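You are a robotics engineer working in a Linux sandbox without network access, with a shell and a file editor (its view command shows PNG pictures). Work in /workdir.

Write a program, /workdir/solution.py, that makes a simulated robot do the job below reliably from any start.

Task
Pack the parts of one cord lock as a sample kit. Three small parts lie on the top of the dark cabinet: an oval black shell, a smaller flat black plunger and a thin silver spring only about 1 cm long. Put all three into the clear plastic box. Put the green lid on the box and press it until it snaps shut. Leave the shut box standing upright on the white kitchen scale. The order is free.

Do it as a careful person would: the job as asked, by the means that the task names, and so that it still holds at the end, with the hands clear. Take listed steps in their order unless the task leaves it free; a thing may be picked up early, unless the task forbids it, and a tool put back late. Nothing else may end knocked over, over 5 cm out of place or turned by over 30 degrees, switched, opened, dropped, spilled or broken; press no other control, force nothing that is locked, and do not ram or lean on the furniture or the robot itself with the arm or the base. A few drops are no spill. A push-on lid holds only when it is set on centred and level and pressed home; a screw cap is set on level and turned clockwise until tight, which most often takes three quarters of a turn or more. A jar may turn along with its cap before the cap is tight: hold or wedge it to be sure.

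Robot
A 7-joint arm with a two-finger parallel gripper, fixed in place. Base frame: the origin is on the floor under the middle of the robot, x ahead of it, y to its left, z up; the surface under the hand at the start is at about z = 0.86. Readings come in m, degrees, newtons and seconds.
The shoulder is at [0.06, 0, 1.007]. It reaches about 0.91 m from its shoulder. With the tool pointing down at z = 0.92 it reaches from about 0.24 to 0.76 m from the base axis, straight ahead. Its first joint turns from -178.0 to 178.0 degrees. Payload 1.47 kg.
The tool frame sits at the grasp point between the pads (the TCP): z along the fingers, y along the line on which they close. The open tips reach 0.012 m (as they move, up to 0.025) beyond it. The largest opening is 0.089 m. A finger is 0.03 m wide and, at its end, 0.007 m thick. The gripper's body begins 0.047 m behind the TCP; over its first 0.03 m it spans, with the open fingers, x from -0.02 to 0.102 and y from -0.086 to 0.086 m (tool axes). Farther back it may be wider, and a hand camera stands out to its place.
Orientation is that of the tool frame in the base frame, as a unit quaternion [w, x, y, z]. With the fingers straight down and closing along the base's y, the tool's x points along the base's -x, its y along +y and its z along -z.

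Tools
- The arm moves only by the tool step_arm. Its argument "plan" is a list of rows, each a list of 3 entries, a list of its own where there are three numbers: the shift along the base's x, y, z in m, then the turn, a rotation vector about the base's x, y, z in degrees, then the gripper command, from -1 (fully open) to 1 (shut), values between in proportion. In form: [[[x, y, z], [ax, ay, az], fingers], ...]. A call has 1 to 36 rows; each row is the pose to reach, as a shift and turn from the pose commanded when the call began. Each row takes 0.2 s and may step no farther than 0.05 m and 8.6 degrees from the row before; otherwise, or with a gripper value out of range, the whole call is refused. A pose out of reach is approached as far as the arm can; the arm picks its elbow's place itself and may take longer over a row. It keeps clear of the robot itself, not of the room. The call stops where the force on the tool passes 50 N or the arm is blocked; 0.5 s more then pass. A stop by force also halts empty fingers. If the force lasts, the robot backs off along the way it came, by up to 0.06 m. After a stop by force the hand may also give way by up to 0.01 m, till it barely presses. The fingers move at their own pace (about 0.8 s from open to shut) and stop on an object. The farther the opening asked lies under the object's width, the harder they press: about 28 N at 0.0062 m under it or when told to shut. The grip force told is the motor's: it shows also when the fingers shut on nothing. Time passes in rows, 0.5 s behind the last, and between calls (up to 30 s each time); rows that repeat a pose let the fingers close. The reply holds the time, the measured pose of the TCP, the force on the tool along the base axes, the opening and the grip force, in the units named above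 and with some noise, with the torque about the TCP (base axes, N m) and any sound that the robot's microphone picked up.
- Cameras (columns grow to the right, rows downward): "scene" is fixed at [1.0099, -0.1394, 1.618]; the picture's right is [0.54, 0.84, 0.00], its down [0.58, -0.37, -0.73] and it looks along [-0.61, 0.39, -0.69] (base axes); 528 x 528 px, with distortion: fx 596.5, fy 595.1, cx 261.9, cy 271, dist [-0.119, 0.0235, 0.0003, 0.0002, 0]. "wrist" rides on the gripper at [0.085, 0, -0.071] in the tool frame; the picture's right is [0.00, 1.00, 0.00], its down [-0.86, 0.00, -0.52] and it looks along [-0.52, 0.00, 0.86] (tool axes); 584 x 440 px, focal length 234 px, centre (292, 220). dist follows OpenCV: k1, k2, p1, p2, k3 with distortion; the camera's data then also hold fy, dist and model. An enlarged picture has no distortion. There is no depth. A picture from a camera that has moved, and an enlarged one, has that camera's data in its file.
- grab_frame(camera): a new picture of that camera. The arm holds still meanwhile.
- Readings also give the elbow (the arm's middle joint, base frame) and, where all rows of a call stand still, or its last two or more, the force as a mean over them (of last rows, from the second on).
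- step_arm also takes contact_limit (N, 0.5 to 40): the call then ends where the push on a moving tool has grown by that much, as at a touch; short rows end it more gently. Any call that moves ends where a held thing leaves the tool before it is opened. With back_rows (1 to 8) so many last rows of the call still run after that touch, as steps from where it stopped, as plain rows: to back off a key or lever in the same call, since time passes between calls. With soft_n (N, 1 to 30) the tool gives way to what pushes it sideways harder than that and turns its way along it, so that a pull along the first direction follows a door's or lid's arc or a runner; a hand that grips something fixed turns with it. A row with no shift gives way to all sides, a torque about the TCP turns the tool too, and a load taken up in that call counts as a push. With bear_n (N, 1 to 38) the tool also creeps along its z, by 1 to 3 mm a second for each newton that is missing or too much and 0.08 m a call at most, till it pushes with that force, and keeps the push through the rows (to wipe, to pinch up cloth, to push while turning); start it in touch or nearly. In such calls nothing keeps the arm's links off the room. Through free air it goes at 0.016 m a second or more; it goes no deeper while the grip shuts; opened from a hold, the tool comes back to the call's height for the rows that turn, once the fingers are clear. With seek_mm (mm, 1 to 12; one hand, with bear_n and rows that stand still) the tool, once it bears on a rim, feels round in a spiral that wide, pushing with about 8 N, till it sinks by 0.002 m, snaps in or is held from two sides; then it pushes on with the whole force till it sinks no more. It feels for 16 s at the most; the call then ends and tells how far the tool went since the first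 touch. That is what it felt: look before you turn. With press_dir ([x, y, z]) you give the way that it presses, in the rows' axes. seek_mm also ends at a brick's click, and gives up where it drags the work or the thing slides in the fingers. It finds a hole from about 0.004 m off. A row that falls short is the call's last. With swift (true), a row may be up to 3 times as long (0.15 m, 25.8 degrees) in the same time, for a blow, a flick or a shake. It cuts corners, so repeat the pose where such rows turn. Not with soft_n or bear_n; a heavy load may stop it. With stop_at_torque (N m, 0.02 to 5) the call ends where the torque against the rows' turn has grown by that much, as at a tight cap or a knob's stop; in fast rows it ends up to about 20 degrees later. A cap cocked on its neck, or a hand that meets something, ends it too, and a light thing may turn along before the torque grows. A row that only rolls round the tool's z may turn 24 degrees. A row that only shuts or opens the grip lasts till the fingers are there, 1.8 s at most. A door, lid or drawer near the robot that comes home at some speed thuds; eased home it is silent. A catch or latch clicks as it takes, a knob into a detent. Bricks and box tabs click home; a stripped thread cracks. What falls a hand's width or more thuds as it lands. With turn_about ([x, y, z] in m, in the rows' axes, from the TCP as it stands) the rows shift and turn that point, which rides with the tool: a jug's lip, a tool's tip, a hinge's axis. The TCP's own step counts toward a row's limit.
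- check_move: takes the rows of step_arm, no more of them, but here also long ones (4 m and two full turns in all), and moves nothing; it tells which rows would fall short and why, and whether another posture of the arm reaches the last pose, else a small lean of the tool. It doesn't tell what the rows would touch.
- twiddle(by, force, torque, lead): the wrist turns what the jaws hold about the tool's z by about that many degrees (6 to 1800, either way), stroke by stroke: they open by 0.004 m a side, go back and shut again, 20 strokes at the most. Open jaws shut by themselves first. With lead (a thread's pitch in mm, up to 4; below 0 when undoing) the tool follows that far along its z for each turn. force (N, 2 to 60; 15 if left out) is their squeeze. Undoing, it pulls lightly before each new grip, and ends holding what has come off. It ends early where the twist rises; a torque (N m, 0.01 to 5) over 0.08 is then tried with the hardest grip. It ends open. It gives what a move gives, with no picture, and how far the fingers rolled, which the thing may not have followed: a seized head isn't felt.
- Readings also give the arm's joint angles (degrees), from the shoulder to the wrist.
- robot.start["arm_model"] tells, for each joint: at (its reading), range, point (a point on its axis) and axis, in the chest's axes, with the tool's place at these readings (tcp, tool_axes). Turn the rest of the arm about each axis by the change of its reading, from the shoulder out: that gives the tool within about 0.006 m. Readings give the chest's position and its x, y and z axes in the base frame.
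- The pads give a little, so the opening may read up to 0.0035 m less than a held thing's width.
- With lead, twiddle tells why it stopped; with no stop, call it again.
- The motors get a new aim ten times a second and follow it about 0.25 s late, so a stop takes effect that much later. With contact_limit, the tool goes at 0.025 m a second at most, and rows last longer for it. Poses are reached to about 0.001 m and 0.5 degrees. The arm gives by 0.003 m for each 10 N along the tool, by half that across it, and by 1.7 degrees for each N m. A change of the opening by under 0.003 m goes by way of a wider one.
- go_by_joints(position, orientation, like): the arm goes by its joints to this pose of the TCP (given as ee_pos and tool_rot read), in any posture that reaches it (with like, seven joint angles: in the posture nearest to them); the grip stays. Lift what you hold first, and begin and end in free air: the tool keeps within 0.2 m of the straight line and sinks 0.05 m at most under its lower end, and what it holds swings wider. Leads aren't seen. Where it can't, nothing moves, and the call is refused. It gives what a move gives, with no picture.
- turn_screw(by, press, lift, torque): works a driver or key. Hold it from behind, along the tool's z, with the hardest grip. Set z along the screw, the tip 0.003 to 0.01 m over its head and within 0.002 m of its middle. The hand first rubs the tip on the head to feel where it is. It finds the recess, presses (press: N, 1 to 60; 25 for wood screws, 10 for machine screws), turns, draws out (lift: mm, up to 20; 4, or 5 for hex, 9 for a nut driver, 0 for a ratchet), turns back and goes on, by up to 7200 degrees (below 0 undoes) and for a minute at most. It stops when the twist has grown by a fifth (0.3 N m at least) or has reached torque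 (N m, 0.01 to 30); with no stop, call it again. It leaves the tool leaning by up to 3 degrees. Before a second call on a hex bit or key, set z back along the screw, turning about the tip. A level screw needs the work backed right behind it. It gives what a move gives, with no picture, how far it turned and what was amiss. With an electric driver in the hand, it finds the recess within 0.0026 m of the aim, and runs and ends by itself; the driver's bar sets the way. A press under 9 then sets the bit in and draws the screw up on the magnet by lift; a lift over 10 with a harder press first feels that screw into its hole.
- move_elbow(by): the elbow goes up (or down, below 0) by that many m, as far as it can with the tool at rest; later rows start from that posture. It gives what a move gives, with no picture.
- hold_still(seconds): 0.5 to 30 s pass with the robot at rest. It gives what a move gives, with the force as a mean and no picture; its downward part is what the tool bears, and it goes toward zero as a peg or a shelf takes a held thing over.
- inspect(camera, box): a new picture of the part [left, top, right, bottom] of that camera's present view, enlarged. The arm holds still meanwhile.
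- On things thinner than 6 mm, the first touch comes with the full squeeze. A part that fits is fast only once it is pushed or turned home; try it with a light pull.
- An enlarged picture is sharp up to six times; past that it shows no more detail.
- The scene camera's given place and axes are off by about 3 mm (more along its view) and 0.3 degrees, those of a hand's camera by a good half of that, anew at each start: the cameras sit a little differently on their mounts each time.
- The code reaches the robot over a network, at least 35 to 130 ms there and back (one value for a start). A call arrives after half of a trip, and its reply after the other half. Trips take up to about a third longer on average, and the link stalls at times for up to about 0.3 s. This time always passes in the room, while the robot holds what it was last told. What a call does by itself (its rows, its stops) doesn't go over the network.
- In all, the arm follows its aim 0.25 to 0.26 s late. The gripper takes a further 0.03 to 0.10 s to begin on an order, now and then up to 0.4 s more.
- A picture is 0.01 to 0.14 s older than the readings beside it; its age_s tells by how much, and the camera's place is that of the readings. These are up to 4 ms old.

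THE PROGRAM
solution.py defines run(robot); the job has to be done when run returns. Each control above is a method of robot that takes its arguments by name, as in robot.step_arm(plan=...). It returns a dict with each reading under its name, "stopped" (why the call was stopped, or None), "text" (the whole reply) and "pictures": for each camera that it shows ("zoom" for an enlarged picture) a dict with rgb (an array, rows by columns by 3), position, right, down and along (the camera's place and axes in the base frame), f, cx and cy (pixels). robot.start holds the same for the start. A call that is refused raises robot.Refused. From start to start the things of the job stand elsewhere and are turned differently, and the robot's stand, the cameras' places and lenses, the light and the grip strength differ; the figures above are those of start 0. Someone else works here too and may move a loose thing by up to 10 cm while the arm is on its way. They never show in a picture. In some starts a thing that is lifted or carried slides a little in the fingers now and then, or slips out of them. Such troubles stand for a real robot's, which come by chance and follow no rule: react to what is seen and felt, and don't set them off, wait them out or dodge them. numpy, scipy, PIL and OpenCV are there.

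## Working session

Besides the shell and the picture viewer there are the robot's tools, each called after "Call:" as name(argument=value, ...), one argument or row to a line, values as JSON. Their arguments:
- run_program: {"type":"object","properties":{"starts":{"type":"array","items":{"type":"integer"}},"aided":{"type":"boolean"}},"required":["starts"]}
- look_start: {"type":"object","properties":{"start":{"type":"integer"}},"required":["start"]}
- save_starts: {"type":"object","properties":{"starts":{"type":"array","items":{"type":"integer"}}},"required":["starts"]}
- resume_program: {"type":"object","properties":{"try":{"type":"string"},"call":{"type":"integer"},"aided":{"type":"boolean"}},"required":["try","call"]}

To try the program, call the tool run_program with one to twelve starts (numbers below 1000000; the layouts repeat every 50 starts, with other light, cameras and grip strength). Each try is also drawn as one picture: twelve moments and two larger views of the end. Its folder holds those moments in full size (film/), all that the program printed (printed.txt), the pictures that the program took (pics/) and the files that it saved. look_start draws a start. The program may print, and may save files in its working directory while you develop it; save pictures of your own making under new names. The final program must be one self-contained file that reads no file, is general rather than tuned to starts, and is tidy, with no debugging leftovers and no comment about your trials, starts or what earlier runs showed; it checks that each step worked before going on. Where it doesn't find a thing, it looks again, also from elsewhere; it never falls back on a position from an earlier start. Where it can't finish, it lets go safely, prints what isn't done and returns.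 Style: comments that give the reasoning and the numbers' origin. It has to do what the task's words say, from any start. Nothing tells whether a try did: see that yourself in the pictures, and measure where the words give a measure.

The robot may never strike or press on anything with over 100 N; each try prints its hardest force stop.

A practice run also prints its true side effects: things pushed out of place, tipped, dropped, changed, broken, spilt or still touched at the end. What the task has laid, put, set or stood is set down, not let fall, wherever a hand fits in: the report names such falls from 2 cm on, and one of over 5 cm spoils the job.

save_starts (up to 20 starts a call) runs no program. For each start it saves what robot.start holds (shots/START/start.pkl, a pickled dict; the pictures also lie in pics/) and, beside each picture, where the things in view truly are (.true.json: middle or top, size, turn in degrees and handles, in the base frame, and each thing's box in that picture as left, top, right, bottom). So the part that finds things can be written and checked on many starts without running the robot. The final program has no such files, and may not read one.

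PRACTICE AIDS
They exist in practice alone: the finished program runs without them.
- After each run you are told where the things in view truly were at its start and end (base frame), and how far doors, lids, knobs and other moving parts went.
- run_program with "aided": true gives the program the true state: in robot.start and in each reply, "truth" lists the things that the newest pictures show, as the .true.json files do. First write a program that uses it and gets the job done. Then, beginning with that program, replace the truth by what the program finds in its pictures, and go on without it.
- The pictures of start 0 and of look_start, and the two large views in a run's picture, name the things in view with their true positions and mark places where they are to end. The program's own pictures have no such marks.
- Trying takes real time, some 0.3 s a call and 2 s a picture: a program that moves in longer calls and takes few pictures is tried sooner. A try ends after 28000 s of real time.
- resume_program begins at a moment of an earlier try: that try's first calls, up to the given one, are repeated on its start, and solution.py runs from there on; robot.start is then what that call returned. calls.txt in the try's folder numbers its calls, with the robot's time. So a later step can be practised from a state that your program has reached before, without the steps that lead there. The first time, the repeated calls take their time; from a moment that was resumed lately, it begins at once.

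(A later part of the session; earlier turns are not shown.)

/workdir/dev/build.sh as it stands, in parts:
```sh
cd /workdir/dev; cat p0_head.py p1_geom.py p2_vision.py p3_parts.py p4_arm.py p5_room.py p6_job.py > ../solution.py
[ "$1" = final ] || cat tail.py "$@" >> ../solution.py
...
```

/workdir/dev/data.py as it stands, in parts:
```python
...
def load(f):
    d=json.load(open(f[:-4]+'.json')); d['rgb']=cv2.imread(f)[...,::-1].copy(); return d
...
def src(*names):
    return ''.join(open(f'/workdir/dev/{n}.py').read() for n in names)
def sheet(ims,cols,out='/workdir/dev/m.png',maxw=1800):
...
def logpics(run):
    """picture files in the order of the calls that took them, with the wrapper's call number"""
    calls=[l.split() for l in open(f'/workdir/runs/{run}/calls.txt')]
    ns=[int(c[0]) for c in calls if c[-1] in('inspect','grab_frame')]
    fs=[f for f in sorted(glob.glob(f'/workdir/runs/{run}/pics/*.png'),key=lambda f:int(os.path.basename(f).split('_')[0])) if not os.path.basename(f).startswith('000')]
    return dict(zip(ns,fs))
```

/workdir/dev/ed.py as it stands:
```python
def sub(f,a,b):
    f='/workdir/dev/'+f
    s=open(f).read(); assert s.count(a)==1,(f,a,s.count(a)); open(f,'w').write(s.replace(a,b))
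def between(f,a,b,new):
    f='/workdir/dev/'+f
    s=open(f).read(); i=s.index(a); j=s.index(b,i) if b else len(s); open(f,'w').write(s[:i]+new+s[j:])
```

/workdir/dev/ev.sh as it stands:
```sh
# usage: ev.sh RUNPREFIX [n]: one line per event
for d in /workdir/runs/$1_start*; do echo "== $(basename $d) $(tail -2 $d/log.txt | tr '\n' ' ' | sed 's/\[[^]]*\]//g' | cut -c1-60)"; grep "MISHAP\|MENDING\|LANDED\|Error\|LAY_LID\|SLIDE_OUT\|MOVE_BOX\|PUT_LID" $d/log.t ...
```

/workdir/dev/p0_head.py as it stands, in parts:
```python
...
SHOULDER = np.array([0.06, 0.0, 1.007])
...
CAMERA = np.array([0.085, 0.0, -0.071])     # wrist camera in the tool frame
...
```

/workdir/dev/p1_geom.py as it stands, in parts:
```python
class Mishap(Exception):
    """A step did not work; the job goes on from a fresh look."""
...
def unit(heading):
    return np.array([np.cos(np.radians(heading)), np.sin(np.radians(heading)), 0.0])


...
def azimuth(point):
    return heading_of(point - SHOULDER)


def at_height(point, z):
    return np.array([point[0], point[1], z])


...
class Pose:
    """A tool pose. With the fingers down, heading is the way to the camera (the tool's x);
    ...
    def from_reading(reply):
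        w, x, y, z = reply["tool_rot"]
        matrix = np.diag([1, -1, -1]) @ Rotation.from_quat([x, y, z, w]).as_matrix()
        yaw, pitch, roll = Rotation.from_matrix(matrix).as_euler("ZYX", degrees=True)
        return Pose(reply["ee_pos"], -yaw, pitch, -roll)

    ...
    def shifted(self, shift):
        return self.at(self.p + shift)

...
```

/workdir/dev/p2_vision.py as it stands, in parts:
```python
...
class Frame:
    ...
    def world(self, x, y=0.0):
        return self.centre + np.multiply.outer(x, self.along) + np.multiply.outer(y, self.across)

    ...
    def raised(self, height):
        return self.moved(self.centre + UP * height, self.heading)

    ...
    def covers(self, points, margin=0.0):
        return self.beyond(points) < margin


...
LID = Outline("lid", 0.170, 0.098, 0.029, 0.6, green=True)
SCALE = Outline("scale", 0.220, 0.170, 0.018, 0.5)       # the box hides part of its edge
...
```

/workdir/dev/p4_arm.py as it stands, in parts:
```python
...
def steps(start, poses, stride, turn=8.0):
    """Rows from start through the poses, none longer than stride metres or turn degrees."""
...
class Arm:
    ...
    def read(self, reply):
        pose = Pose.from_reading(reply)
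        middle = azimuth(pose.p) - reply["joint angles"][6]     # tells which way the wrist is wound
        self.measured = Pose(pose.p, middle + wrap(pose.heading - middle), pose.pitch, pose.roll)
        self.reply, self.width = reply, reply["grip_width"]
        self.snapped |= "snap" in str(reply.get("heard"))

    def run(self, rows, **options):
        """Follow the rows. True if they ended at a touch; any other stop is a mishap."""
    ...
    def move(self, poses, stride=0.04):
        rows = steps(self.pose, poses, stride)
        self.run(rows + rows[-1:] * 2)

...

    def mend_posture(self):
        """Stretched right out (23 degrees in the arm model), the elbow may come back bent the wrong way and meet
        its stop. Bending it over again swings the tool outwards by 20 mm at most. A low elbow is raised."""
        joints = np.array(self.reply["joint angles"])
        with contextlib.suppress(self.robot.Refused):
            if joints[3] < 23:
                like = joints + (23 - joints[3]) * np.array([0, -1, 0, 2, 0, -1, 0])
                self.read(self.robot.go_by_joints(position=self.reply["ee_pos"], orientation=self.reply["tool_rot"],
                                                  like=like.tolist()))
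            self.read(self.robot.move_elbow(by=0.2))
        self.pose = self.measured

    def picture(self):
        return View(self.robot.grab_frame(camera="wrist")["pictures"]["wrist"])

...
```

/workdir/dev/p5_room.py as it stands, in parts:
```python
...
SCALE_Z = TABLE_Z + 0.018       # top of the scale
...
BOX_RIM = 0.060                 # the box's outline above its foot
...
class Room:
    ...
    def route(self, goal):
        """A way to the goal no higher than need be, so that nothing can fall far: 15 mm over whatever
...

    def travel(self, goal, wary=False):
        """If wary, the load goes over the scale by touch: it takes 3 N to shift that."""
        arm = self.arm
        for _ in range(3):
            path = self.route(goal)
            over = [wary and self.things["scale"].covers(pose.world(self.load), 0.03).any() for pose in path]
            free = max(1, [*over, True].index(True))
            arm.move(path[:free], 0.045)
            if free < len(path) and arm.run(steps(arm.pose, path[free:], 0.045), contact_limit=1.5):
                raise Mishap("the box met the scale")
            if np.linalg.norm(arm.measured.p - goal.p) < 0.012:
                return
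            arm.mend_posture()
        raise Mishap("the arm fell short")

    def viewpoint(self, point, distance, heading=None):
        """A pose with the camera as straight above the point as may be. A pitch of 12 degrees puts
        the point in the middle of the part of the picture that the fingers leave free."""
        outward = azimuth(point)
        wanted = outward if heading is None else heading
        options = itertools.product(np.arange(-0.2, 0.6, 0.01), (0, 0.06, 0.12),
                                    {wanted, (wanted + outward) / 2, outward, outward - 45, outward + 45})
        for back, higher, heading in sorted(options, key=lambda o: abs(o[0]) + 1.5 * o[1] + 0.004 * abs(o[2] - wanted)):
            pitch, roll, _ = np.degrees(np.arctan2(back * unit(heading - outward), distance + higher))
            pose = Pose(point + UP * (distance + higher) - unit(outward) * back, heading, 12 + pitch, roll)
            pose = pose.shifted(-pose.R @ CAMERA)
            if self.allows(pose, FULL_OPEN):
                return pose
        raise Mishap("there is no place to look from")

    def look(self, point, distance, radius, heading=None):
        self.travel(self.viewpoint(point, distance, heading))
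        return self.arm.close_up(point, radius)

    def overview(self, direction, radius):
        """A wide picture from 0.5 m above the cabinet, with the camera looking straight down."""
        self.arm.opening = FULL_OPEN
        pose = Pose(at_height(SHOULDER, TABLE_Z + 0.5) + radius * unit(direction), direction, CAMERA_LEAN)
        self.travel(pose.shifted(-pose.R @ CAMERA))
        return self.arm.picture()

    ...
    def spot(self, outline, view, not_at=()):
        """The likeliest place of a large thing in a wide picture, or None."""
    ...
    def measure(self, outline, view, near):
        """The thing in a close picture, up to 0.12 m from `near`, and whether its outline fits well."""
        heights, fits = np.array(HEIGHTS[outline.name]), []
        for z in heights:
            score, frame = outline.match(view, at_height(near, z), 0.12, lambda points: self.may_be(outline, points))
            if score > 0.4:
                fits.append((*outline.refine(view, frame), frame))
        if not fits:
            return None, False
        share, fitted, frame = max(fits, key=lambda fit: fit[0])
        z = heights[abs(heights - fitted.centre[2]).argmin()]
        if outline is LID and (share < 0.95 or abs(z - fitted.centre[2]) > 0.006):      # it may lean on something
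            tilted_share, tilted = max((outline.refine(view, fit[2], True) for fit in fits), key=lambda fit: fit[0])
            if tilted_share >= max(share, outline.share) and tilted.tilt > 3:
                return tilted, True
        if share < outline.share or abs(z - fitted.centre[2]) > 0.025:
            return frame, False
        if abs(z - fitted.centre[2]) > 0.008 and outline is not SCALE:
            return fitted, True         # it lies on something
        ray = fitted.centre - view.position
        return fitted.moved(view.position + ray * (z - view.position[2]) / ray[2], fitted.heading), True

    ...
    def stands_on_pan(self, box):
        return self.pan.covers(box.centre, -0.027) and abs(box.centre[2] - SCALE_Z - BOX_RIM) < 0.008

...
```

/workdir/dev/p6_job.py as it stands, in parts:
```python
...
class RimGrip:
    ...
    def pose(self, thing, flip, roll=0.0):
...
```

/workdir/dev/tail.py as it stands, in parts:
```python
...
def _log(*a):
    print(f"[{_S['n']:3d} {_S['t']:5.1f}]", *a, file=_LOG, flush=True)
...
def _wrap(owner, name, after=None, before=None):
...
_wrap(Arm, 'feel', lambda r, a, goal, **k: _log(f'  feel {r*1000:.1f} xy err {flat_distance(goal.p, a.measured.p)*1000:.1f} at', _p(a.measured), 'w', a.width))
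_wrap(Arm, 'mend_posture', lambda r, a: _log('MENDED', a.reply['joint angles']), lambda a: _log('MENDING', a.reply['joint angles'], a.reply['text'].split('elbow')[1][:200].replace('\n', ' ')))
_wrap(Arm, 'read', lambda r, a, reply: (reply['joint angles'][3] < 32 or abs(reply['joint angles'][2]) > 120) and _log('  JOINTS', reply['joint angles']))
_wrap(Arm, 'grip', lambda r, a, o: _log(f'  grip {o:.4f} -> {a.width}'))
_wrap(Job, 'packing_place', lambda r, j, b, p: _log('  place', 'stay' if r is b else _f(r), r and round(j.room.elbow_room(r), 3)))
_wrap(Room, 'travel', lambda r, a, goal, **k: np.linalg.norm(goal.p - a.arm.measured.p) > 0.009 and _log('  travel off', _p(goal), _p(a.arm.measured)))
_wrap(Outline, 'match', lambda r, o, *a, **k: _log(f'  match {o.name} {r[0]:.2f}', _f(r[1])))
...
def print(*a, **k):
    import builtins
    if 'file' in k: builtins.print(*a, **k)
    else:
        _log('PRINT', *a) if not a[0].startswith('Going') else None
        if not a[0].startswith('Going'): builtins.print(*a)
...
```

Call:
run_program(
  starts=[20,21,23,24,26,27,28,29],
  aided=true,
)

```text
start 20: the program ran to its end; ended at 664 s after 311 calls; force stops 0; side effects: none; picture: runs/056_start20/film.png
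truly, at the start (base frame, m): cord lock shell middle [0.409, 0.385, 0.863], turned 73.0 degrees; spare lidded box middle [0.564, 0.428, 0.89], turned 108.0 degrees; cord lock plunger middle [0.275, 0.203, 0.862], turned -152.0 degrees; kitchen scale pan top [0.32, 0.54, 0.878], turned 0.0 degrees; kitchen scale middle [0.32, 0.522, 0.869], turned 0.0 degrees; kitchen scale tare button middle [0.375, 0.436, 0.879], slid to -0.0 (shut 0.0, open 0.002)
truly, at the end (base frame, m): spare lidded box middle [0.321, 0.572, 0.908], turned -178.0 degrees; lid middle [0.321, 0.572, 0.937], turned 2.0 degrees; kitchen scale middle [0.32, 0.522, 0.869], turned 0.0 degrees; kitchen scale tare button middle [0.375, 0.436, 0.879], slid to -0.0 (shut 0.0, open 0.002)
truly, parts that move: kitchen scale tare button slides from 0 (shut) to 2 (open) mm: -0 at the start, -0 to -0 on the way, -0 at the end; left cabinet drawer slides from 0 (shut) to 320 (open) mm: 0 at the start, 0 to 0 on the way, 0 at the end; middle cabinet drawer slides from 0 (shut) to 320 (open) mm: 0 at the start, 0 to 0 on the way, 0 at the end
Not done: the box is not on the scale.

start 21: the program ran to its end; ended at 691 s after 317 calls; force stops 0; side effects: none; picture: runs/056_start21/film.png
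truly, at the start (base frame, m): cord lock shell middle [0.383, 0.202, 0.863], turned -9.0 degrees; spare lidded box middle [0.639, 0.448, 0.89], turned -111.0 degrees; cord lock plunger middle [0.318, 0.161, 0.862], turned -49.0 degrees; kitchen scale pan top [0.32, 0.551, 0.878], turned 0.0 degrees; kitchen scale middle [0.32, 0.533, 0.869], turned 0.0 degrees; kitchen scale tare button middle [0.375, 0.447, 0.879], slid to -0.0 (shut 0.0, open 0.002)
truly, at the end (base frame, m): spare lidded box middle [0.319, 0.534, 0.908], turned 179.0 degrees; kitchen scale pan top [0.32, 0.551, 0.878], turned 0.0 degrees; lid middle [0.319, 0.534, 0.937], turned 179.0 degrees; kitchen scale tare button middle [0.375, 0.447, 0.879], slid to -0.0 (shut 0.0, open 0.002); kitchen scale middle [0.32, 0.533, 0.869], turned 0.0 degrees
truly, parts that move: kitchen scale tare button slides from 0 (shut) to 2 (open) mm: -0 at the start, -0 to -0 on the way, -0 at the end; middle cabinet drawer slides from 0 (shut) to 320 (open) mm: 0 at the start, 0 to 0 on the way, 0 at the end; left cabinet drawer slides from 0 (shut) to 320 (open) mm: 0 at the start, 0 to 0 on the way, 0 at the end; right cabinet drawer slides from 0 (shut) to 320 (open) mm: 0 at the start, 0 to 0 on the way, 0 at the end
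Done: the three parts are in the shut box, which stands on the scale.

start 23: the program ran to its end; ended at 465 s after 200 calls; force stops 0; side effects: none; picture: runs/056_start23/film.png
truly, at the start (base frame, m): cord lock shell middle [0.347, 0.315, 0.863], turned 70.0 degrees; spare lidded box middle [0.673, 0.155, 0.89], turned 120.0 degrees; cord lock plunger middle [0.516, 0.245, 0.862], turned -107.0 degrees; kitchen scale pan top [0.466, 0.535, 0.878], turned -45.0 degrees; lid middle [0.467, 0.098, 0.878], turned 45.0 degrees; kitchen scale tare button middle [0.431, 0.423, 0.879], slid to -0.0 (shut 0.0, open 0.002)
truly, at the end (base frame, m): spare lidded box middle [0.452, 0.524, 0.908], turned 135.0 degrees; lid middle [0.452, 0.524, 0.937], turned 135.0 degrees; kitchen scale tare button middle [0.431, 0.423, 0.879], slid to -0.0 (shut 0.0, open 0.002); kitchen scale middle [0.453, 0.522, 0.869], turned -45.0 degrees
truly, parts that move: kitchen scale tare button slides from 0 (shut) to 2 (open) mm: -0 at the start, -0 to -0 on the way, -0 at the end; left cabinet drawer slides from 0 (shut) to 320 (open) mm: 0 at the start, 0 to 0 on the way, 0 at the end; middle cabinet drawer slides from 0 (shut) to 320 (open) mm: 0 at the start, 0 to 0 on the way, 0 at the end; right cabinet drawer slides from 0 (shut) to 320 (open) mm: 0 at the start, 0 to 0 on the way, 0 at the end
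Done: the three parts are in the shut box, which stands on the scale.

start 24: the program ran to its end; ended at 637 s after 314 calls; force stops 0; side effects: none; picture: runs/056_start24/film.png
truly, at the start (base frame, m): cord lock shell middle [0.238, 0.544, 0.863], turned 98.0 degrees; spare lidded box middle [0.687, 0.358, 0.89], turned -155.0 degrees; cord lock plunger middle [0.202, 0.287, 0.862], turned -179.0 degrees; kitchen scale pan top [0.39, 0.612, 0.878], turned -45.0 degrees; kitchen scale tare button middle [0.355, 0.499, 0.879], slid to -0.0 (shut 0.0, open 0.002); lid middle [0.391, 0.175, 0.878], turned 45.0 degrees; kitchen scale middle [0.377, 0.599, 0.869], turned -45.0 degrees
truly, at the end (base frame, m): lid middle [0.376, 0.599, 0.939], turned 135.0 degrees; kitchen scale tare button middle [0.355, 0.499, 0.879], slid to -0.0 (shut 0.0, open 0.002); kitchen scale middle [0.377, 0.599, 0.869], turned -45.0 degrees
truly, parts that move: kitchen scale tare button slides from 0 (shut) to 2 (open) mm: -0 at the start, -0 to -0 on the way, -0 at the end; left cabinet drawer slides from 0 (shut) to 320 (open) mm: 0 at the start, 0 to 0 on the way, 0 at the end; middle cabinet drawer slides from 0 (shut) to 320 (open) mm: 0 at the start, 0 to 0 on the way, 0 at the end; right cabinet drawer slides from 0 (shut) to 320 (open) mm: 0 at the start, 0 to 0 on the way, 0 at the end
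Done: the three parts are in the shut box, which stands on the scale.

start 26: the program ran to its end; ended at 521 s after 246 calls; force stops 0; side effects: none; picture: runs/056_start26/film.png
truly, at the start (base frame, m): cord lock shell middle [0.293, 0.364, 0.863], turned 21.0 degrees; spare lidded box middle [0.587, 0.558, 0.89], turned -94.0 degrees; cord lock plunger middle [0.356, 0.338, 0.862], turned -77.0 degrees; kitchen scale pan top [0.289, 0.558, 0.878], turned 0.0 degrees; lid middle [0.599, 0.25, 0.878], turned 90.0 degrees
truly, at the end (base frame, m): spare lidded box middle [0.291, 0.543, 0.908], turned 179.0 degrees; lid middle [0.291, 0.543, 0.939], turned -1.0 degrees; kitchen scale tare button middle [0.344, 0.454, 0.879], slid to -0.0 (shut 0.0, open 0.002); kitchen scale middle [0.289, 0.54, 0.869], turned 0.0 degrees
truly, parts that move: kitchen scale tare button slides from 0 (shut) to 2 (open) mm: -0 at the start, -0 to -0 on the way, -0 at the end; left cabinet drawer slides from 0 (shut) to 320 (open) mm: 0 at the start, 0 to 0 on the way, 0 at the end; middle cabinet drawer slides from 0 (shut) to 320 (open) mm: 0 at the start, 0 to 0 on the way, 0 at the end; right cabinet drawer slides from 0 (shut) to 320 (open) mm: 0 at the start, 0 to 0 on the way, 0 at the end
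Done: the three parts are in the shut box, which stands on the scale.

start 27: the program ran to its end; ended at 427 s after 189 calls; force stops 0; side effects: none; picture: runs/056_start27/film.png
truly, at the start (base frame, m): cord lock shell middle [0.506, 0.232, 0.863], turned -139.0 degrees; spare lidded box middle [0.407, 0.337, 0.89], turned -178.0 degrees; cord lock plunger middle [0.394, 0.224, 0.862], turned -80.0 degrees; kitchen scale pan top [0.27, 0.558, 0.878], turned 0.0 degrees; kitchen scale tare button middle [0.325, 0.454, 0.879], slid to -0.0 (shut 0.0, open 0.002); kitchen scale middle [0.27, 0.54, 0.869], turned 0.0 degrees; lid middle [0.58, 0.25, 0.878], turned 90.0 degrees; left cabinet drawer middle [0.376, 0.332, 0.735], slid to 0.0 (shut 0.0, open 0.32)
truly, at the end (base frame, m): spare lidded box middle [0.275, 0.54, 0.908], turned 180.0 degrees; lid middle [0.275, 0.54, 0.939], turned 0.0 degrees; kitchen scale tare button middle [0.325, 0.454, 0.879], slid to -0.0 (shut 0.0, open 0.002); kitchen scale middle [0.27, 0.54, 0.869], turned 0.0 degrees
truly, parts that move: kitchen scale tare button slides from 0 (shut) to 2 (open) mm: -0 at the start, -0 to -0 on the way, -0 at the end; left cabinet drawer slides from 0 (shut) to 320 (open) mm: 0 at the start, 0 to 0 on the way, 0 at the end; middle cabinet drawer slides from 0 (shut) to 320 (open) mm: 0 at the start, 0 to 0 on the way, 0 at the end
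Done: the three parts are in the shut box, which stands on the scale.

start 28: the program ran to its end; ended at 725 s after 365 calls; force stops 0; side effects: none; picture: runs/056_start28/film.png
truly, at the start (base frame, m): cord lock shell middle [0.487, 0.275, 0.863], turned 18.0 degrees; spare lidded box middle [0.572, 0.509, 0.89], turned -136.0 degrees; cord lock plunger middle [0.253, 0.282, 0.862], turned -15.0 degrees; kitchen scale pan top [0.269, 0.508, 0.878], turned 0.0 degrees; kitchen scale tare button middle [0.324, 0.404, 0.879], slid to -0.0 (shut 0.0, open 0.002); kitchen scale middle [0.269, 0.49, 0.869], turned 0.0 degrees; lid middle [0.579, 0.2, 0.878], turned 90.0 degrees
truly, at the end (base frame, m): lid middle [0.27, 0.499, 0.939], turned 0.0 degrees; kitchen scale tare button middle [0.324, 0.404, 0.879], slid to -0.0 (shut 0.0, open 0.002); kitchen scale middle [0.269, 0.49, 0.869], turned 0.0 degrees
truly, parts that move: kitchen scale tare button slides from 0 (shut) to 2 (open) mm: -0 at the start, -0 to -0 on the way, -0 at the end; left cabinet drawer slides from 0 (shut) to 320 (open) mm: 0 at the start, 0 to 0 on the way, 0 at the end; middle cabinet drawer slides from 0 (shut) to 320 (open) mm: 0 at the start, 0 to 0 on the way, 0 at the end; right cabinet drawer slides from 0 (shut) to 320 (open) mm: 0 at the start, 0 to 0 on the way, 0 at the end
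Not done: the spring was not seen in the box.

start 29: the program ran to its end; ended at 799 s after 373 calls; force stops 0; side effects: none; picture: runs/056_start29/film.png
truly, at the start (base frame, m): cord lock shell middle [0.431, 0.142, 0.863], turned -86.0 degrees; spare lidded box middle [0.641, 0.152, 0.89], turned -51.0 degrees; cord lock plunger middle [0.351, 0.262, 0.862], turned 100.0 degrees; kitchen scale pan top [0.479, 0.522, 0.878], turned -45.0 degrees; lid middle [0.48, 0.085, 0.878], turned 45.0 degrees
truly, at the end (base frame, m): spare lidded box middle [0.464, 0.508, 0.908], turned -47.0 degrees; lid middle [0.464, 0.508, 0.937], turned 133.0 degrees; kitchen scale tare button middle [0.444, 0.41, 0.879], slid to -0.0 (shut 0.0, open 0.002); kitchen scale middle [0.466, 0.51, 0.869], turned -45.0 degrees; left cabinet drawer middle [0.289, 0.393, 0.735], slid to 0.0 (shut 0.0, open 0.32)
truly, parts that move: kitchen scale tare button slides from 0 (shut) to 2 (open) mm: -0 at the start, -0 to -0 on the way, -0 at the end; left cabinet drawer slides from 0 (shut) to 320 (open) mm: 0 at the start, 0 to 0 on the way, 0 at the end; right cabinet drawer slides from 0 (shut) to 320 (open) mm: 0 at the start, 0 to 0 on the way, 0 at the end; middle cabinet drawer slides from 0 (shut) to 320 (open) mm: 0 at the start, 0 to 0 on the way, 0 at the end
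Done: the three parts are in the shut box, which stands on the scale.
```

```bash
cd /workdir/dev && bash ev.sh 056 900; grep -c JOINTS ../runs/056*/log.txt | tr '\n' ' '; grep -v "match\|parts *$" ../runs/056_start20/log.txt | cut -c1-160 | awk '/contents/{f=1} f' | head -70
```

```text
== 056_start20    grip 0.0100 -> 0.01  PRINT Not done: the box is not on th
23 MOVE_BOX ; 27 ! nohold box; 46 vplunger tilt 0 [ 168. -198.]; 72 vspring tilt 96 [ 242. -213.]; 94 vshell tilt 90 [ 175. -236.]; 156 MOVE_BOX ; 180 PUT_LID ; 181 ! row 15: slip; 221 ! nohold lid; (+7 repeats)
== 056_start21    match scale 0.80 (0.3195,0.5291,0.8780) h90.0 220.0x170.0
21 MOVE_BOX ; 45 vplunger tilt 0 [ 80. -281.]; 67 vshell tilt 180 [ 89. -331.]; 104 vspring tilt 0 [ 44. -243.]; 127 ! row 12: slip; 160 MOVE_BOX ; 184 PUT_LID ; 185 ! row 25: slip; 189 ASIDE ; 215 PUT_LID ; 216 ! row 9: slip; 235 ! row 22: slip; 239 ASIDE ; 265 PUT_LID ; 266 ! row 23: slip; 270 ASIDE ; 298 PUT_LID ; (+1 repeats)
== 056_start23    refine scale 0.85 (0.4510,0.5200,0.8840) h45.0 220.0x170.
30 vshell tilt 0 [ 289. -155.]; 51 MOVE_BOX ; 75 vspring tilt 0 [ -37. -174.]; 103 vplunger tilt 0 [ 318. -164.]; 161 MOVE_BOX ; 185 PUT_LID ; 
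== 056_start24    refine scale 0.58 (0.3745,0.6010,0.8916) h44.8 220.0x170.
31 MOVE_BOX ; 55 vplunger tilt 0 [ 168. -242.]; 92 vspring tilt 135 [215. -62.]; 210 vshell tilt 0 [ -11. -228.]; 240 MOVE_BOX ; 246 ! row 8: slip; 299 PUT_LID ; (+1 repeats)
== 056_start26    match scale 0.79 (0.2905,0.5393,0.8780) h90.0 220.0x170.0
25 MOVE_BOX ; 49 vshell tilt 0 [ 2. -195.]; 82 vspring tilt 0 [ 120. -293.]; 102 vplunger tilt 0 [ 292. -109.]; 186 MOVE_BOX ; 210 PUT_LID ; 211 ! row 19: slip; 233 ! row 8: slip; 237 ASIDE ; 242 ! the lid has snapped shut at the touch; (+1 repeats)
== 056_start27    match scale 0.80 (0.2697,0.5410,0.8780) h90.0 220.0x170.0
23 MOVE_BOX ; 48 vspring tilt 0 [ -28. -348.]; 85 vplunger tilt 0 [ 204. -210.]; 105 vshell tilt 0 [ 151. -204.]; 150 MOVE_BOX ; 174 PUT_LID ; 
== 056_start28    match scale 0.75 (0.2681,0.4916,0.8780) h90.0 220.0x170.0
27 MOVE_BOX ; 29 ! the box has been moved; 63 vplunger tilt 0 [ 173. -120.]; 81 vshell tilt 0 [ 320. -161.]; 107 vspring tilt 0 [231. -60.]; 208 MOVE_BOX ; 272 ASIDE ; 348 PUT_LID ; (+1 repeats)
== 056_start29    refine scale 0.77 (0.4631,0.5072,0.8827) h44.8 220.0x170.
21 MOVE_BOX ; 45 vspring tilt 0 [ 265. -146.]; 72 ! row 16: slip; 89 vplunger tilt 180 [ 138. -217.]; 99 MENDING [175.1, 51.0, -143.7, 152.1, 34.1, 64.2, -28.5] : [-0.1359, 0.048, 1.224] out of reach, approached as far as the arm can: row 5 (row 5: the arm would meet the robot's body; short by 0.02 m and 3.0 degrees) joints allow a turn about the tool's z of:; 101 MENDING [175.1, 50.9, -143.8, 152.1, 34.1, 64.3, -28.6] : [-0.1345, 0.0492, 1.2262] out of reach, approached as far as the arm can: row 2 (row 2: the arm would meet the robot's body; short by 0.019 m and 3.0 degrees) joints allow a turn about the tool's z ; 104 ! the arm fell short; 123 vshell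 tilt 0 [431. -95.]; 249 MOVE_BOX ; 256 MENDING [175.3, -57.6, -89.9, 85.8, -61.1, 87.2, -53.0] : [0.3117, 0.0301, 1.1658] out of reach, approached as far as the arm can: row 11 (row 11: joint 1 at its end (1 is at the shoulder); short by 
../runs/056_start20/log.txt:0 ../runs/056_start21/log.txt:2 ../runs/056_start23/log.txt:0 ../runs/056_start24/log.txt:0 ../runs/056_start26/log.txt:0 ../runs/056_start27/log.txt:0 ../runs/056_start28/log.txt:0 ../runs/056_start29/log.txt:26 [170 377.3] contents {'plunger', 'spring', 'shell'}
[170 377.3] FETCH_LID 
[172 380.6]   refine box 0.29 (0.3184,0.3796,0.9454) h0.8 162.0x90.0  err along -2.5 across -141.3 yaw 0.8 tilt 0 z [0.878, 0.939]
[172 380.6]   refine box 0.78 (0.3178,0.5213,0.9352) h-0.2 162.0x90.0  err along -1.2 across 0.3 yaw -0.2 tilt 0 z [0.878, 0.939]
[174 384.9]   refine lid 1.00 (0.6288,0.2321,0.8790) h90.1 170.0x98.0  err along 0.1 across 1.2 yaw 0.1 tilt 0 z [0.87, 0.887]
[174 384.9]   refine lid 0.00 (0.6300,0.2325,0.9265) h93.0 170.0x98.0  err along 0.5 across -0.0 yaw 3.0 tilt 0 z [0.87, 0.887]
[174 384.9]   refine lid 0.00 (0.6325,0.2400,0.9445) h87.0 170.0x98.0  err along 8.1 across -2.1 yaw -3.0 tilt 0 z [0.87, 0.887]
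[176 388.7]   CHECK lid
[176 388.7]   refine lid 0.88 (0.6290,0.2305,0.8793) h90.1 170.0x98.0  err along -1.5 across 1.0 yaw 0.1 tilt 0 z [0.87, 0.887]
[177 393.6]   feel -0.2 xy err 0.7 at (0.6714,0.2327,0.9078) h89.9 p0.3 r-0.0 w 0.0306
[179 396.5]   grip 0.0000 -> 0.012
[180 397.9] PUT_LID 
[181 401.4]   STOP stopped in row 15: the held thing left the tool; the commanded pose is now the measured one
[181 401.4] MISHAP the arm stopped in row 15: the held thing left the tool
[181 401.4] LET_GO 
[181 401.4] MISHAP the fingers do not hold the load
[181 401.4] MISHAP the fingers do not hold the load
[182 402.8]   grip 0.0101 -> 0.0101
[185 407.2]   refine lid 1.00 (0.5585,0.3611,0.8790) h51.5 170.0x98.0  err along -0.9 across 1.3 yaw 0.5 tilt 0 z [0.87, 0.887]
[185 407.2]   refine lid 1.00 (0.5585,0.3611,0.8790) h51.5 170.0x98.0  err along -0.9 across 1.2 yaw 0.5 tilt 0 z [0.87, 0.887]
[185 407.2]   refine lid 0.00 (0.5438,0.3768,0.9445) h48.0 170.0x98.0  err along 0.9 across 22.5 yaw -3.0 tilt 0 z [0.87, 0.887]
[187 409.6]   refine lid 1.00 (0.5588,0.3613,0.8793) h51.5 170.0x98.0  err along -0.5 across 1.1 yaw 0.5 tilt 0 z [0.87, 0.887]
[187 409.6]   refine lid 1.00 (0.5588,0.3613,0.8793) h51.5 170.0x98.0  err along -0.5 across 1.1 yaw 0.5 tilt 0 z [0.87, 0.887]
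[187 409.6]   refine lid 0.00 (0.5456,0.3472,0.9445) h51.0 170.0x98.0  err along -19.8 across 2.5 yaw 0.0 tilt 0 z [0.87, 0.887]
[189 413.0]   refine box 0.98 (0.3179,0.5207,0.9342) h-0.2 162.0x90.0  err along -1.1 across -0.3 yaw -0.2 tilt 0 z [0.878, 0.939]
[189 413.0]   CHECK scale
[189 413.0]   refine scale 0.67 (0.3221,0.5213,0.8872) h90.1 220.0x170.0  err along -0.7 across -2.1 yaw 0.1 tilt 0 z [0.86, 0.878]
[191 415.4] contents {'plunger', 'spring', 'shell'}
[191 415.4] FETCH_LID 
[193 418.6]   refine box 0.30 (0.3086,0.3710,0.9164) h0.8 162.0x90.0  err along -12.5 across -149.8 yaw 0.8 tilt 0 z [0.878, 0.939]
[193 418.6]   refine box 0.78 (0.3175,0.5213,0.9354) h-0.2 162.0x90.0  err along -1.5 across 0.3 yaw -0.2 tilt 0 z [0.878, 0.939]
[195 422.3]   refine lid 1.00 (0.5587,0.3614,0.8791) h51.5 170.0x98.0  err along -0.5 across 1.3 yaw 0.5 tilt 0 z [0.87, 0.887]
[195 422.3]   refine lid 1.00 (0.5587,0.3615,0.8791) h51.5 170.0x98.0  err along -0.5 across 1.3 yaw 0.5 tilt 0 z [0.87, 0.887]
[195 422.3]   refine lid 0.00 (0.5463,0.3488,0.9445) h51.0 170.0x98.0  err along -18.1 across 3.0 yaw 0.0 tilt 0 z [0.87, 0.887]
[197 425.5]   CHECK lid
[197 425.5]   refine lid 0.86 (0.5584,0.3601,0.8794) h51.3 170.0x98.0  err along -1.7 across 0.7 yaw 0.3 tilt 0 z [0.87, 0.887]
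[198 430.4]   feel 0.0 xy err 0.6 at (0.5919,0.3348,0.9080) h51.4 p0.3 r-0.0 w 0.0301
[200 433.3]   grip 0.0000 -> 0.012
[201 434.7] PUT_LID 
[203 440.4]   refine lid 0.79 (0.3154,0.5227,0.9652) h-0.7 170.0x98.0  err along -1.6 across 0.6 yaw -0.7 tilt 0 z [0.955, 0.973]
[205 446.5]   feel 8.7 xy err 0.8 at (0.3193,0.4764,0.9772) h-0.0 p0.1 r-0.0 w 0.012
[206 447.9]   grip 0.0220 -> 0.0218
[207 449.4]   lid-box u 1.0 v -2.0 z 37 tilt 7 yaw 0.0
[207 449.4] PUSH_LID 
[211 458.9]   lid-box u -1.0 v -0.0 z 31 tilt 0 yaw 0.0
[211 458.9] PRESS_LID 
[213 466.1]   HEARD snap
[213 466.1]   feel -3.1 xy err 1.0 at (0.3185,0.5217,0.9664) h3.4 p0.2 r-0.5 w 0.0
[216 470.9]   refine lid 0.47 (0.3266,0.5359,0.8844) h179.6 170.0x98.0  err along -6.5 across -9.0 yaw -0.4 tilt 0 z [0.929, 0.946]
[216 470.9]   refine lid 1.00 (0.3187,0.5269,0.9358) h-0.3 170.0x98.0  err along -1.3 across -0.1 yaw -0.3 tilt 0 z [0.929, 0.946]
[216 470.9]   refine lid 1.00 (0.3187,0.5269,0.9358) h-0.3 170.0x98.0  err along -1.3 across -0.1 yaw -0.3 tilt 0 z [0.929, 0.946]
[216 470.9]   refine lid 1.00 (0.3188,0.5275,0.9362) h179.7 170.0x98.0  err along 1.2 across -0.5 yaw -0.3 tilt 0 z [0.929, 0.946]
[216 470.9]   refine lid 1.00 (0.3187,0.5275,0.9362) h-0.3 170.0x98.0  err along -1.3 across 0.5 yaw -0.3 tilt 0 z [0.929, 0.946]
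[216 470.9]   refine lid 1.00 (0.3187,0.5275,0.9362) h-0.3 170.0x98.0  err along -1.3 across 0.5 yaw -0.3 tilt 0 z [0.929, 0.946]
[216 470.9]   CHECK scale
[216 470.9]   refine scale 0.51 (0.3186,0.5235,0.8961) h90.1 220.0x170.0  err along 1.5 across 1.4 yaw 0.1 tilt 0 z [0.86, 0.878]
[216 470.9] MOVE_LID 
[218 475.7]   CHECK lid
[218 475.7]   refine lid 0.70 (0.3182,0.5283,0.9401) h179.6 170.0x98.0  err along 1.8 across -1.1 yaw -0.4 tilt 0 z [0.929, 0.946]
[219 479.3]   feel 5.1 xy err 0.8 at (0.3179,0.4876,0.9683) h-0.2 p-0.2 r4.4 w 0.0302
[221 482.2]   grip 0.0000 -> 0.0
[221 482.2] MISHAP the fingers do not hold the lid
[221 482.2] LET_GO 
[222 483.8]   grip 0.0100 -> 0.0095
[225 489.1]   refine lid 0.39 (0.3216,0.5424,0.9058) h-0.5 170.0x98.0  err along 1.6 across 5.4 yaw -0.5 tilt 0 z [0.929, 0.946]
[225 489.1]   refine lid 1.00 (0.3193,0.5368,0.9358) h-0.4 170.0x98.0  err along -0.7 across -0.2 yaw -0.4 tilt 0 z [0.929, 0.946]
[225 489.1]   refine lid 1.00 (0.3193,0.5368,0.9358) h-0.4 170.0x98.0  err along -0.7 across -0.2 yaw -0.4 tilt 0 z [0.929, 0.946]
[225 489.1]   refine lid 1.00 (0.3194,0.5362,0.9353) h-0.4 170.0x98.0  err along -0.6 across -0.9 yaw -0.4 tilt 0 z [0.929, 0.946]
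[225 489.1]   refine lid 1.00 (0.3193,0.5373,0.9362) h-0.4 170.0x98.0  err along -0.7 across 0.3 yaw -0.4 tilt 0 z [0.929, 0.946]
[225 489.1]   refine lid 1.00 (0.3193,0.5373,0.9362) h-0.4 170.0x98.0  err along -0.7 across 0.3 yaw -0.4 tilt 0 z [0.929, 0.946]
```

```bash
cd /workdir/dev && grep "feel\|grip 0.0000" ../runs/056_start20/log.txt | awk -F'[][]' '$2+0>=219' | cut -c1-110 | head -16; echo; for f in ../runs/056*/log.txt; do echo $f $(grep "refine lid 1.00" $f | head -1 | cut -c29-52) $(grep "refine lid 1.00" $f | tail -1 | cut -c29-52); done; grep "JOINTS\|MEND\|travel off\|MISHAP\|_BOX\|PACK" ../runs/056_start29/log.txt | cut -c1-140 | awk -F'[][]' '$2+0>=89' | head -60
```

```text
[219 479.3]   feel 5.1 xy err 0.8 at (0.3179,0.4876,0.9683) h-0.2 p-0.2 r4.4 w 0.0302
[221 482.2]   grip 0.0000 -> 0.0
[228 498.2]   feel 9.4 xy err 0.6 at (0.3197,0.4925,0.9660) h179.3 p0.5 r3.6 w 0.0299
[230 501.1]   grip 0.0000 -> 0.0121
[234 510.4]   feel 3.2 xy err 0.2 at (0.3188,0.4787,0.9717) h179.8 p0.5 r-0.1 w 0.0121
[241 526.1]   feel 7.1 xy err 0.1 at (0.3189,0.4782,0.9667) h0.1 p-0.1 r-0.2 w 0.0303
[243 528.9]   grip 0.0000 -> 0.0121
[247 538.5]   feel -0.8 xy err 0.8 at (0.3195,0.4780,0.9677) h0.1 p-0.1 r-0.2 w 0.0121
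[254 553.1]   feel 5.6 xy err 0.1 at (0.3491,0.4811,0.9681) h0.1 p-0.0 r3.9 w 0.0301
[256 555.9]   grip 0.0000 -> 0.0004
[263 570.7]   feel 5.2 xy err 0.8 at (0.2900,0.4912,0.9683) h0.0 p0.0 r3.8 w 0.03
[265 573.5]   grip 0.0000 -> 0.0001
[280 602.0]   feel 4.9 xy err 1.0 at (0.3198,0.4999,0.9681) h1.2 p0.2 r3.9 w 0.0305
[282 604.8]   grip 0.0000 -> 0.0
[289 619.4]   feel 5.4 xy err 0.7 at (0.3203,0.5070,0.9681) h1.5 p0.2 r3.7 w 0.0299
[291 622.2]   grip 0.0000 -> 0.0

../runs/056_start20/log.txt 0 (0.6288,0.2321,0.8790) 0 (0.3193,0.5647,0.9363)
../runs/056_start21/log.txt 0 (0.6287,0.2424,0.8803) 0 (0.3182,0.5318,0.9370)
../runs/056_start23/log.txt 0 (0.4676,0.0963,0.8828) 0 (0.4524,0.5217,0.9410)
../runs/056_start24/log.txt 0 (0.3763,0.5992,0.9411) 0 (0.3763,0.5992,0.9410)
../runs/056_start26/log.txt 0 (0.6020,0.2511,0.8845) 0 (0.2934,0.5452,0.9424)
../runs/056_start27/log.txt 0 (0.5792,0.2529,0.8815) 0 (0.2736,0.5418,0.9409)
../runs/056_start28/log.txt 0 (0.5788,0.2037,0.8817) 0 (0.2680,0.5018,0.9409)
../runs/056_start29/log.txt 0 (0.4797,0.0837,0.8803) 0 (0.4642,0.5060,0.9382)
[ 89 186.9] MISHAP the arm stopped in row 0: the held thing left the tool
[ 90 190.2] MISHAP the fingers do not hold the load
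[ 97 203.5]   JOINTS [154.0, 51.1, -141.0, 150.7, 36.6, 64.7, -30.7]
[ 99 205.5]   JOINTS [175.1, 51.0, -143.7, 152.1, 34.1, 64.2, -28.5]
[ 99 205.5] MENDING [175.1, 51.0, -143.7, 152.1, 34.1, 64.2, -28.5] : [-0.1359, 0.048, 1.224] out of reach, approached as far as the arm can
[100 206.3]   JOINTS [175.1, 50.9, -143.8, 152.1, 34.1, 64.3, -28.6]
[100 206.3] MENDED [175.1, 50.9, -143.8, 152.1, 34.1, 64.3, -28.6]
[101 207.3]   JOINTS [175.1, 50.9, -143.8, 152.1, 34.1, 64.3, -28.6]
[101 207.3] MENDING [175.1, 50.9, -143.8, 152.1, 34.1, 64.3, -28.6] : [-0.1345, 0.0492, 1.2262] out of reach, approached as far as the arm c
[102 208.2]   JOINTS [175.1, 50.9, -143.8, 152.1, 34.1, 64.3, -28.6]
[102 208.2] MENDED [175.1, 50.9, -143.8, 152.1, 34.1, 64.3, -28.6]
[103 209.1]   JOINTS [175.1, 50.9, -143.8, 152.1, 34.1, 64.3, -28.6]
[103 209.1] MENDING [175.1, 50.9, -143.8, 152.1, 34.1, 64.3, -28.6] : [-0.1345, 0.0492, 1.2262] out of reach, approached as far as the arm c
[104 210.0]   JOINTS [175.1, 50.9, -143.8, 152.1, 34.1, 64.3, -28.6]
[104 210.0] MENDED [175.1, 50.9, -143.8, 152.1, 34.1, 64.3, -28.6]
[104 210.0] MISHAP the arm fell short
[105 211.3]   JOINTS [175.1, 50.9, -143.8, 152.1, 34.1, 64.3, -28.6]
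[106 212.9]   JOINTS [174.9, 51.5, -146.4, 148.4, 31.6, 68.5, -27.8]
[116 228.1] PACK shell
[123 249.8] MISHAP the arm stopped in row 0: the held thing left the tool
[124 255.9] MISHAP the fingers do not hold the load
[214 433.5] PACK plunger
[219 453.7]   JOINTS [168.5, -41.5, -135.4, 70.5, -34.6, 73.0, 46.4]
[220 455.5]   JOINTS [166.8, -42.8, -132.2, 70.4, -37.1, 73.8, 47.5]
[222 461.5]   JOINTS [165.3, -46.8, -133.0, 77.1, -41.4, 65.3, 51.0]
[223 462.9]   JOINTS [165.3, -46.8, -133.0, 77.1, -41.4, 65.3, 51.0]
[224 465.4]   JOINTS [165.7, -43.7, -129.6, 70.0, -39.1, 74.8, 48.2]
[227 471.9]   JOINTS [128.4, -38.5, -128.6, 79.8, -34.2, 64.1, 18.1]
[229 474.8]   JOINTS [125.2, -24.3, -120.5, 61.6, -24.3, 92.4, 12.1]
[231 477.6]   JOINTS [108.7, 26.0, -133.0, 97.6, 22.9, 88.5, -18.3]
[238 486.9] PACK spring
[243 504.3]   JOINTS [171.0, -46.3, -132.0, 64.5, -39.2, 76.5, 48.8]
[245 510.1]   JOINTS [168.8, -49.9, -132.5, 72.1, -43.0, 67.8, 52.3]
[246 511.5]   JOINTS [168.8, -49.8, -132.5, 72.1, -43.0, 67.8, 52.3]
[247 514.1]   JOINTS [170.4, -47.4, -129.7, 63.4, -41.2, 77.8, 49.3]
[249 516.5] MOVE_BOX 
[256 537.4] MENDING [175.3, -57.6, -89.9, 85.8, -61.1, 87.2, -53.0] : [0.3117, 0.0301, 1.1658] out of reach, approached as far as the arm ca
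[257 538.3] MENDED [175.1, -55.5, -91.9, 86.1, -58.9, 85.3, -53.8]
[259 540.5] MENDING [175.4, -57.8, -89.7, 85.5, -61.4, 87.3, -53.1] : [0.3105, 0.0301, 1.1626] out of reach, approached as far as the arm ca
[260 541.4] MENDED [175.3, -56.2, -91.4, 85.6, -59.6, 85.9, -53.7]
[262 543.5] MENDING [175.2, -56.1, -91.2, 86.0, -59.5, 85.8, -53.4] : [0.3053, 0.0321, 1.171] out of reach, approached as far as the arm can
[263 544.4] MENDED [175.3, -54.9, -92.4, 86.0, -58.2, 85.0, -53.9]
[263 544.4] MISHAP the arm fell short
[269 562.6] MOVE_BOX 
[270 567.8]   JOINTS [165.8, -40.3, -126.5, 74.2, -36.7, 77.2, 143.5]
[271 568.6]   JOINTS [165.8, -40.3, -126.5, 74.2, -36.7, 77.2, 143.4]
[273 571.6]   JOINTS [165.7, -42.9, -129.1, 79.0, -38.6, 70.3, 145.0]
[274 573.2]   JOINTS [165.7, -42.9, -129.1, 79.0, -38.7, 70.2, 145.0]
[275 574.6]   JOINTS [165.8, -42.3, -128.4, 77.6, -38.1, 72.2, 144.4]
[277 585.5] MENDING [175.6, -55.0, -92.8, 85.4, -58.3, 85.7, 125.6] : [0.3057, 0.0315, 1.1741] out of reach, approached as far as the arm ca
[278 586.3] MENDED [175.6, -54.9, -92.9, 85.4, -58.2, 85.7, 125.6]
[280 588.4] MENDING [175.4, -56.8, -90.5, 85.6, -60.4, 87.1, 127.1] : [0.3105, 0.0297, 1.1678] out of reach, approached as far as the arm ca
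[281 589.3] MENDED [175.4, -54.5, -92.7, 85.9, -58.0, 85.3, 126.2]
[283 591.4] MENDING [175.6, -54.6, -92.8, 85.8, -58.1, 85.2, 126.3] : [0.3018, 0.0317, 1.1742] out of reach, approached as far as the arm ca
[284 592.3] MENDED [175.6, -54.6, -92.8, 85.9, -58.1, 85.2, 126.3]
[284 592.3] MISHAP the arm fell short
[299 629.6] MOVE_BOX 
[326 696.3] MISHAP the arm stopped in row 4: the held thing left the tool
[326 696.3] MISHAP the fingers do not hold the load
[326 696.3] MISHAP the fingers do not hold the load
```

```bash
cd /workdir/dev && python - <<'E'
import sys; sys.path.insert(0,'/workdir/dev')
from ed import *
between('p4_arm.py','''    def mend_posture(self):''','''    def picture(self):''','''    def by_joints(self, pose, like):
        x, y, z, w = Rotation.from_matrix(pose.R).as_quat().tolist()
        with contextlib.suppress(self.robot.Refused):       # then nothing has moved
            self.read(self.robot.go_by_joints(position=pose.p.tolist(), orientation=[w, x, y, z], like=list(like)))
        self.pose = self.measured

    def mend_elbow(self):
        """Stretched right out (23 degrees in the arm model), the elbow may come back bent the wrong way and meet
        its stop. Bending it over again swings the tool outwards by 20 mm at most. A low elbow is raised."""
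        if self.joints[3] < 23:
            self.by_joints(self.measured, self.joints + (23 - self.joints[3]) * np.array([0, -1, 0, 2, 0, -1, 0]))
        with contextlib.suppress(self.robot.Refused):
            self.read(self.robot.move_elbow(by=0.2))
        self.pose = self.measured

''')
sub('p4_arm.py','''        pose = Pose.from_reading(reply)
        middle = azimuth(pose.p) - reply["joint angles"][6]     # tells which way the wrist is wound
''','''        pose = Pose.from_reading(reply)
        self.joints, self.width = np.array(reply["joint angles"]), reply["grip_width"]
        middle = azimuth(pose.p) - self.joints[6]       # tells which way the wrist is wound
''')
sub('p4_arm.py','''        self.reply, self.width = reply, reply["grip_width"]
''','')
between('p5_room.py','''    def travel(self, goal, wary=False):''','''    def viewpoint(''','''    def unwind(self):
        """When the upper arm passes the upright, the first and third joints may wind up against each other and
        near their stops. With the hand high over the cabinet at 0.43 m, it is upright, and they unwind on the spot."""
        arm, direction = self.arm, azimuth(self.cabinet.centre)
        home = Pose(at_height(SHOULDER, 1.23) + 0.43 * unit(direction), direction)
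        arm.move(self.route(home), 0.045)
        arm.mend_elbow()
        if arm.measured.p[2] > 1.2:
            arm.by_joints(home, [direction, 0, 0, 73, 0, 107, 0])

    def approach(self, goal, wary=False):
        """True if the hand got there. If wary, the load goes over the scale by touch: it takes 3 N to shift that."""
        arm = self.arm
        for _ in range(3):
            if self.held is None and self.cabinet is not None and (abs(arm.joints[[0, 2]]) > (140, 100)).any():
                self.unwind()
            path = self.route(goal)
            over = [wary and self.things["scale"].covers(pose.world(self.load), 0.03).any() for pose in path]
            free = max(1, [*over, True].index(True))
            arm.move(path[:free], 0.045)
            if free < len(path) and arm.run(steps(arm.pose, path[free:], 0.045), contact_limit=1.5):
                raise Mishap("the box met the scale")
            if np.linalg.norm(arm.measured.p - goal.p) < 0.012:
                return True
            arm.mend_elbow()
        return False

    def travel(self, goal, wary=False):
        if not self.approach(goal, wary):
            raise Mishap("the arm fell short")

''')
sub('p5_room.py','''        self.travel(self.viewpoint(point, distance, heading))''','''        self.approach(self.viewpoint(point, distance, heading))     # a picture from nearby does as well''')
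sub('p5_room.py','''        self.travel(pose.shifted(-pose.R @ CAMERA))
        return self.arm.picture()''','''        self.approach(pose.shifted(-pose.R @ CAMERA))
        return self.arm.picture()''')
between('p5_room.py','''        z = heights[abs(heights - fitted.centre[2]).argmin()]''','''            tilted_share, tilted''','''        z = heights[abs(heights - 0.003 - fitted.centre[2]).argmin()]       # blur makes the fit up to 6 mm too low
        higher = fitted.centre[2] - z
        if outline is LID and (share < 0.95 or higher > 0.006):     # it may lean on something
''')
sub('p5_room.py','''abs(z - fitted.centre[2]) > 0.025:''','''abs(higher) > 0.025:''')
sub('p5_room.py','''if abs(z - fitted.centre[2]) > 0.008 and outline is not SCALE:''','''if not -0.012 < higher < 0.008 and outline is not SCALE:''')
sub('p5_room.py','''abs(box.centre[2] - SCALE_Z - BOX_RIM) < 0.008''','''abs(box.centre[2] - SCALE_Z - BOX_RIM) < 0.01''')
between('tail.py',"_wrap(Arm, 'mend_posture'","_wrap(Arm, 'grip',",'''_wrap(Arm, 'mend_elbow', lambda r, a: _log('  mended', a.joints.round()), lambda a: _log('MENDING', a.joints.round()))
_wrap(Room, 'unwind', lambda r, s: _log('  unwound', s.arm.joints.round()), lambda s: _log('UNWIND', s.arm.joints.round()))
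_wrap(Arm, 'read', lambda r, a, reply: (reply['joint angles'][3] < 32 or abs(reply['joint angles'][2]) > 90) and _log('  JOINTS', reply['joint angles']))
''')
sub('tail.py',"_wrap(Room, 'travel', lambda r, a, goal, **k:","_wrap(Room, 'approach', lambda r, a, goal, *w, **k:")
E
sed -i 's/MENDING/UNWIND\\|MENDING/' ev.sh
python - <<'E'
import sys; sys.path.insert(0,'/workdir/dev')
from data import *
exec(src('p0_head','p1_geom'))
import pickle
# check the home posture with the arm model: j2=0 at radius .43, z 1.23
m=pickle.load(open('/workdir/shots/15/start.pkl','rb'))['arm_model']
def fk(q):
    T=np.eye(4)
    for a,p,ax,v in zip(m['at'],m['point'],m['axis'],q):
        R=Rotation.from_rotvec(np.array(ax)*np.radians(v-a)).as_matrix(); M=np.eye(4); M[:3,:3]=R; M[:3,3]=np.array(p)-R@p; T=T@M
    return (T@[*m['tcp'],1])[:3]+[0,0,1.007], T[:3,:3]@np.array(m['tool_axes'])[2]
for j4 in (73,88,103): print(j4,*[x.round(3) for x in fk([0,0,0,j4,0,180-j4,0])])
import re
L=open('/workdir/runs/056_start28/log.txt').read(); ns=[int(n) for n in re.findall(r'\[ *(\d+)[^\]]*\] contents',L)]; P=logpics('056_start28'); print(ns, re.findall('contents.*',L))
sheet([load(P[n])['rgb'] for n in ns[:2]],2)
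E
grep "TRUTH moved small" ../runs/056_start28/log.txt | tail -1; grep "refine box" ../runs/056_start28/log.txt | tail -1
```

```text
73 [ 0.493 -0.     1.227] [-0. -0. -1.]
88 [ 0.528 -0.     1.143] [-0. -0. -1.]
103 [ 0.54  -0.     1.052] [-0. -0. -1.]
[222, 288] ["contents {'shell', 'plunger'}", "contents {'shell', 'plunger'}"]
[216 447.5]   TRUTH moved small spring [0.195, 0.465, 0.974] -> [0.197, 0.466, 0.94] -126.0 0
[340 665.4]   refine box 1.00 (0.2736,0.4933,0.9373) h-0.5 162.0x90.0  err along 0.6 across 3.3 yaw -0.5 tilt 0 z [0.878, 0.939]
```

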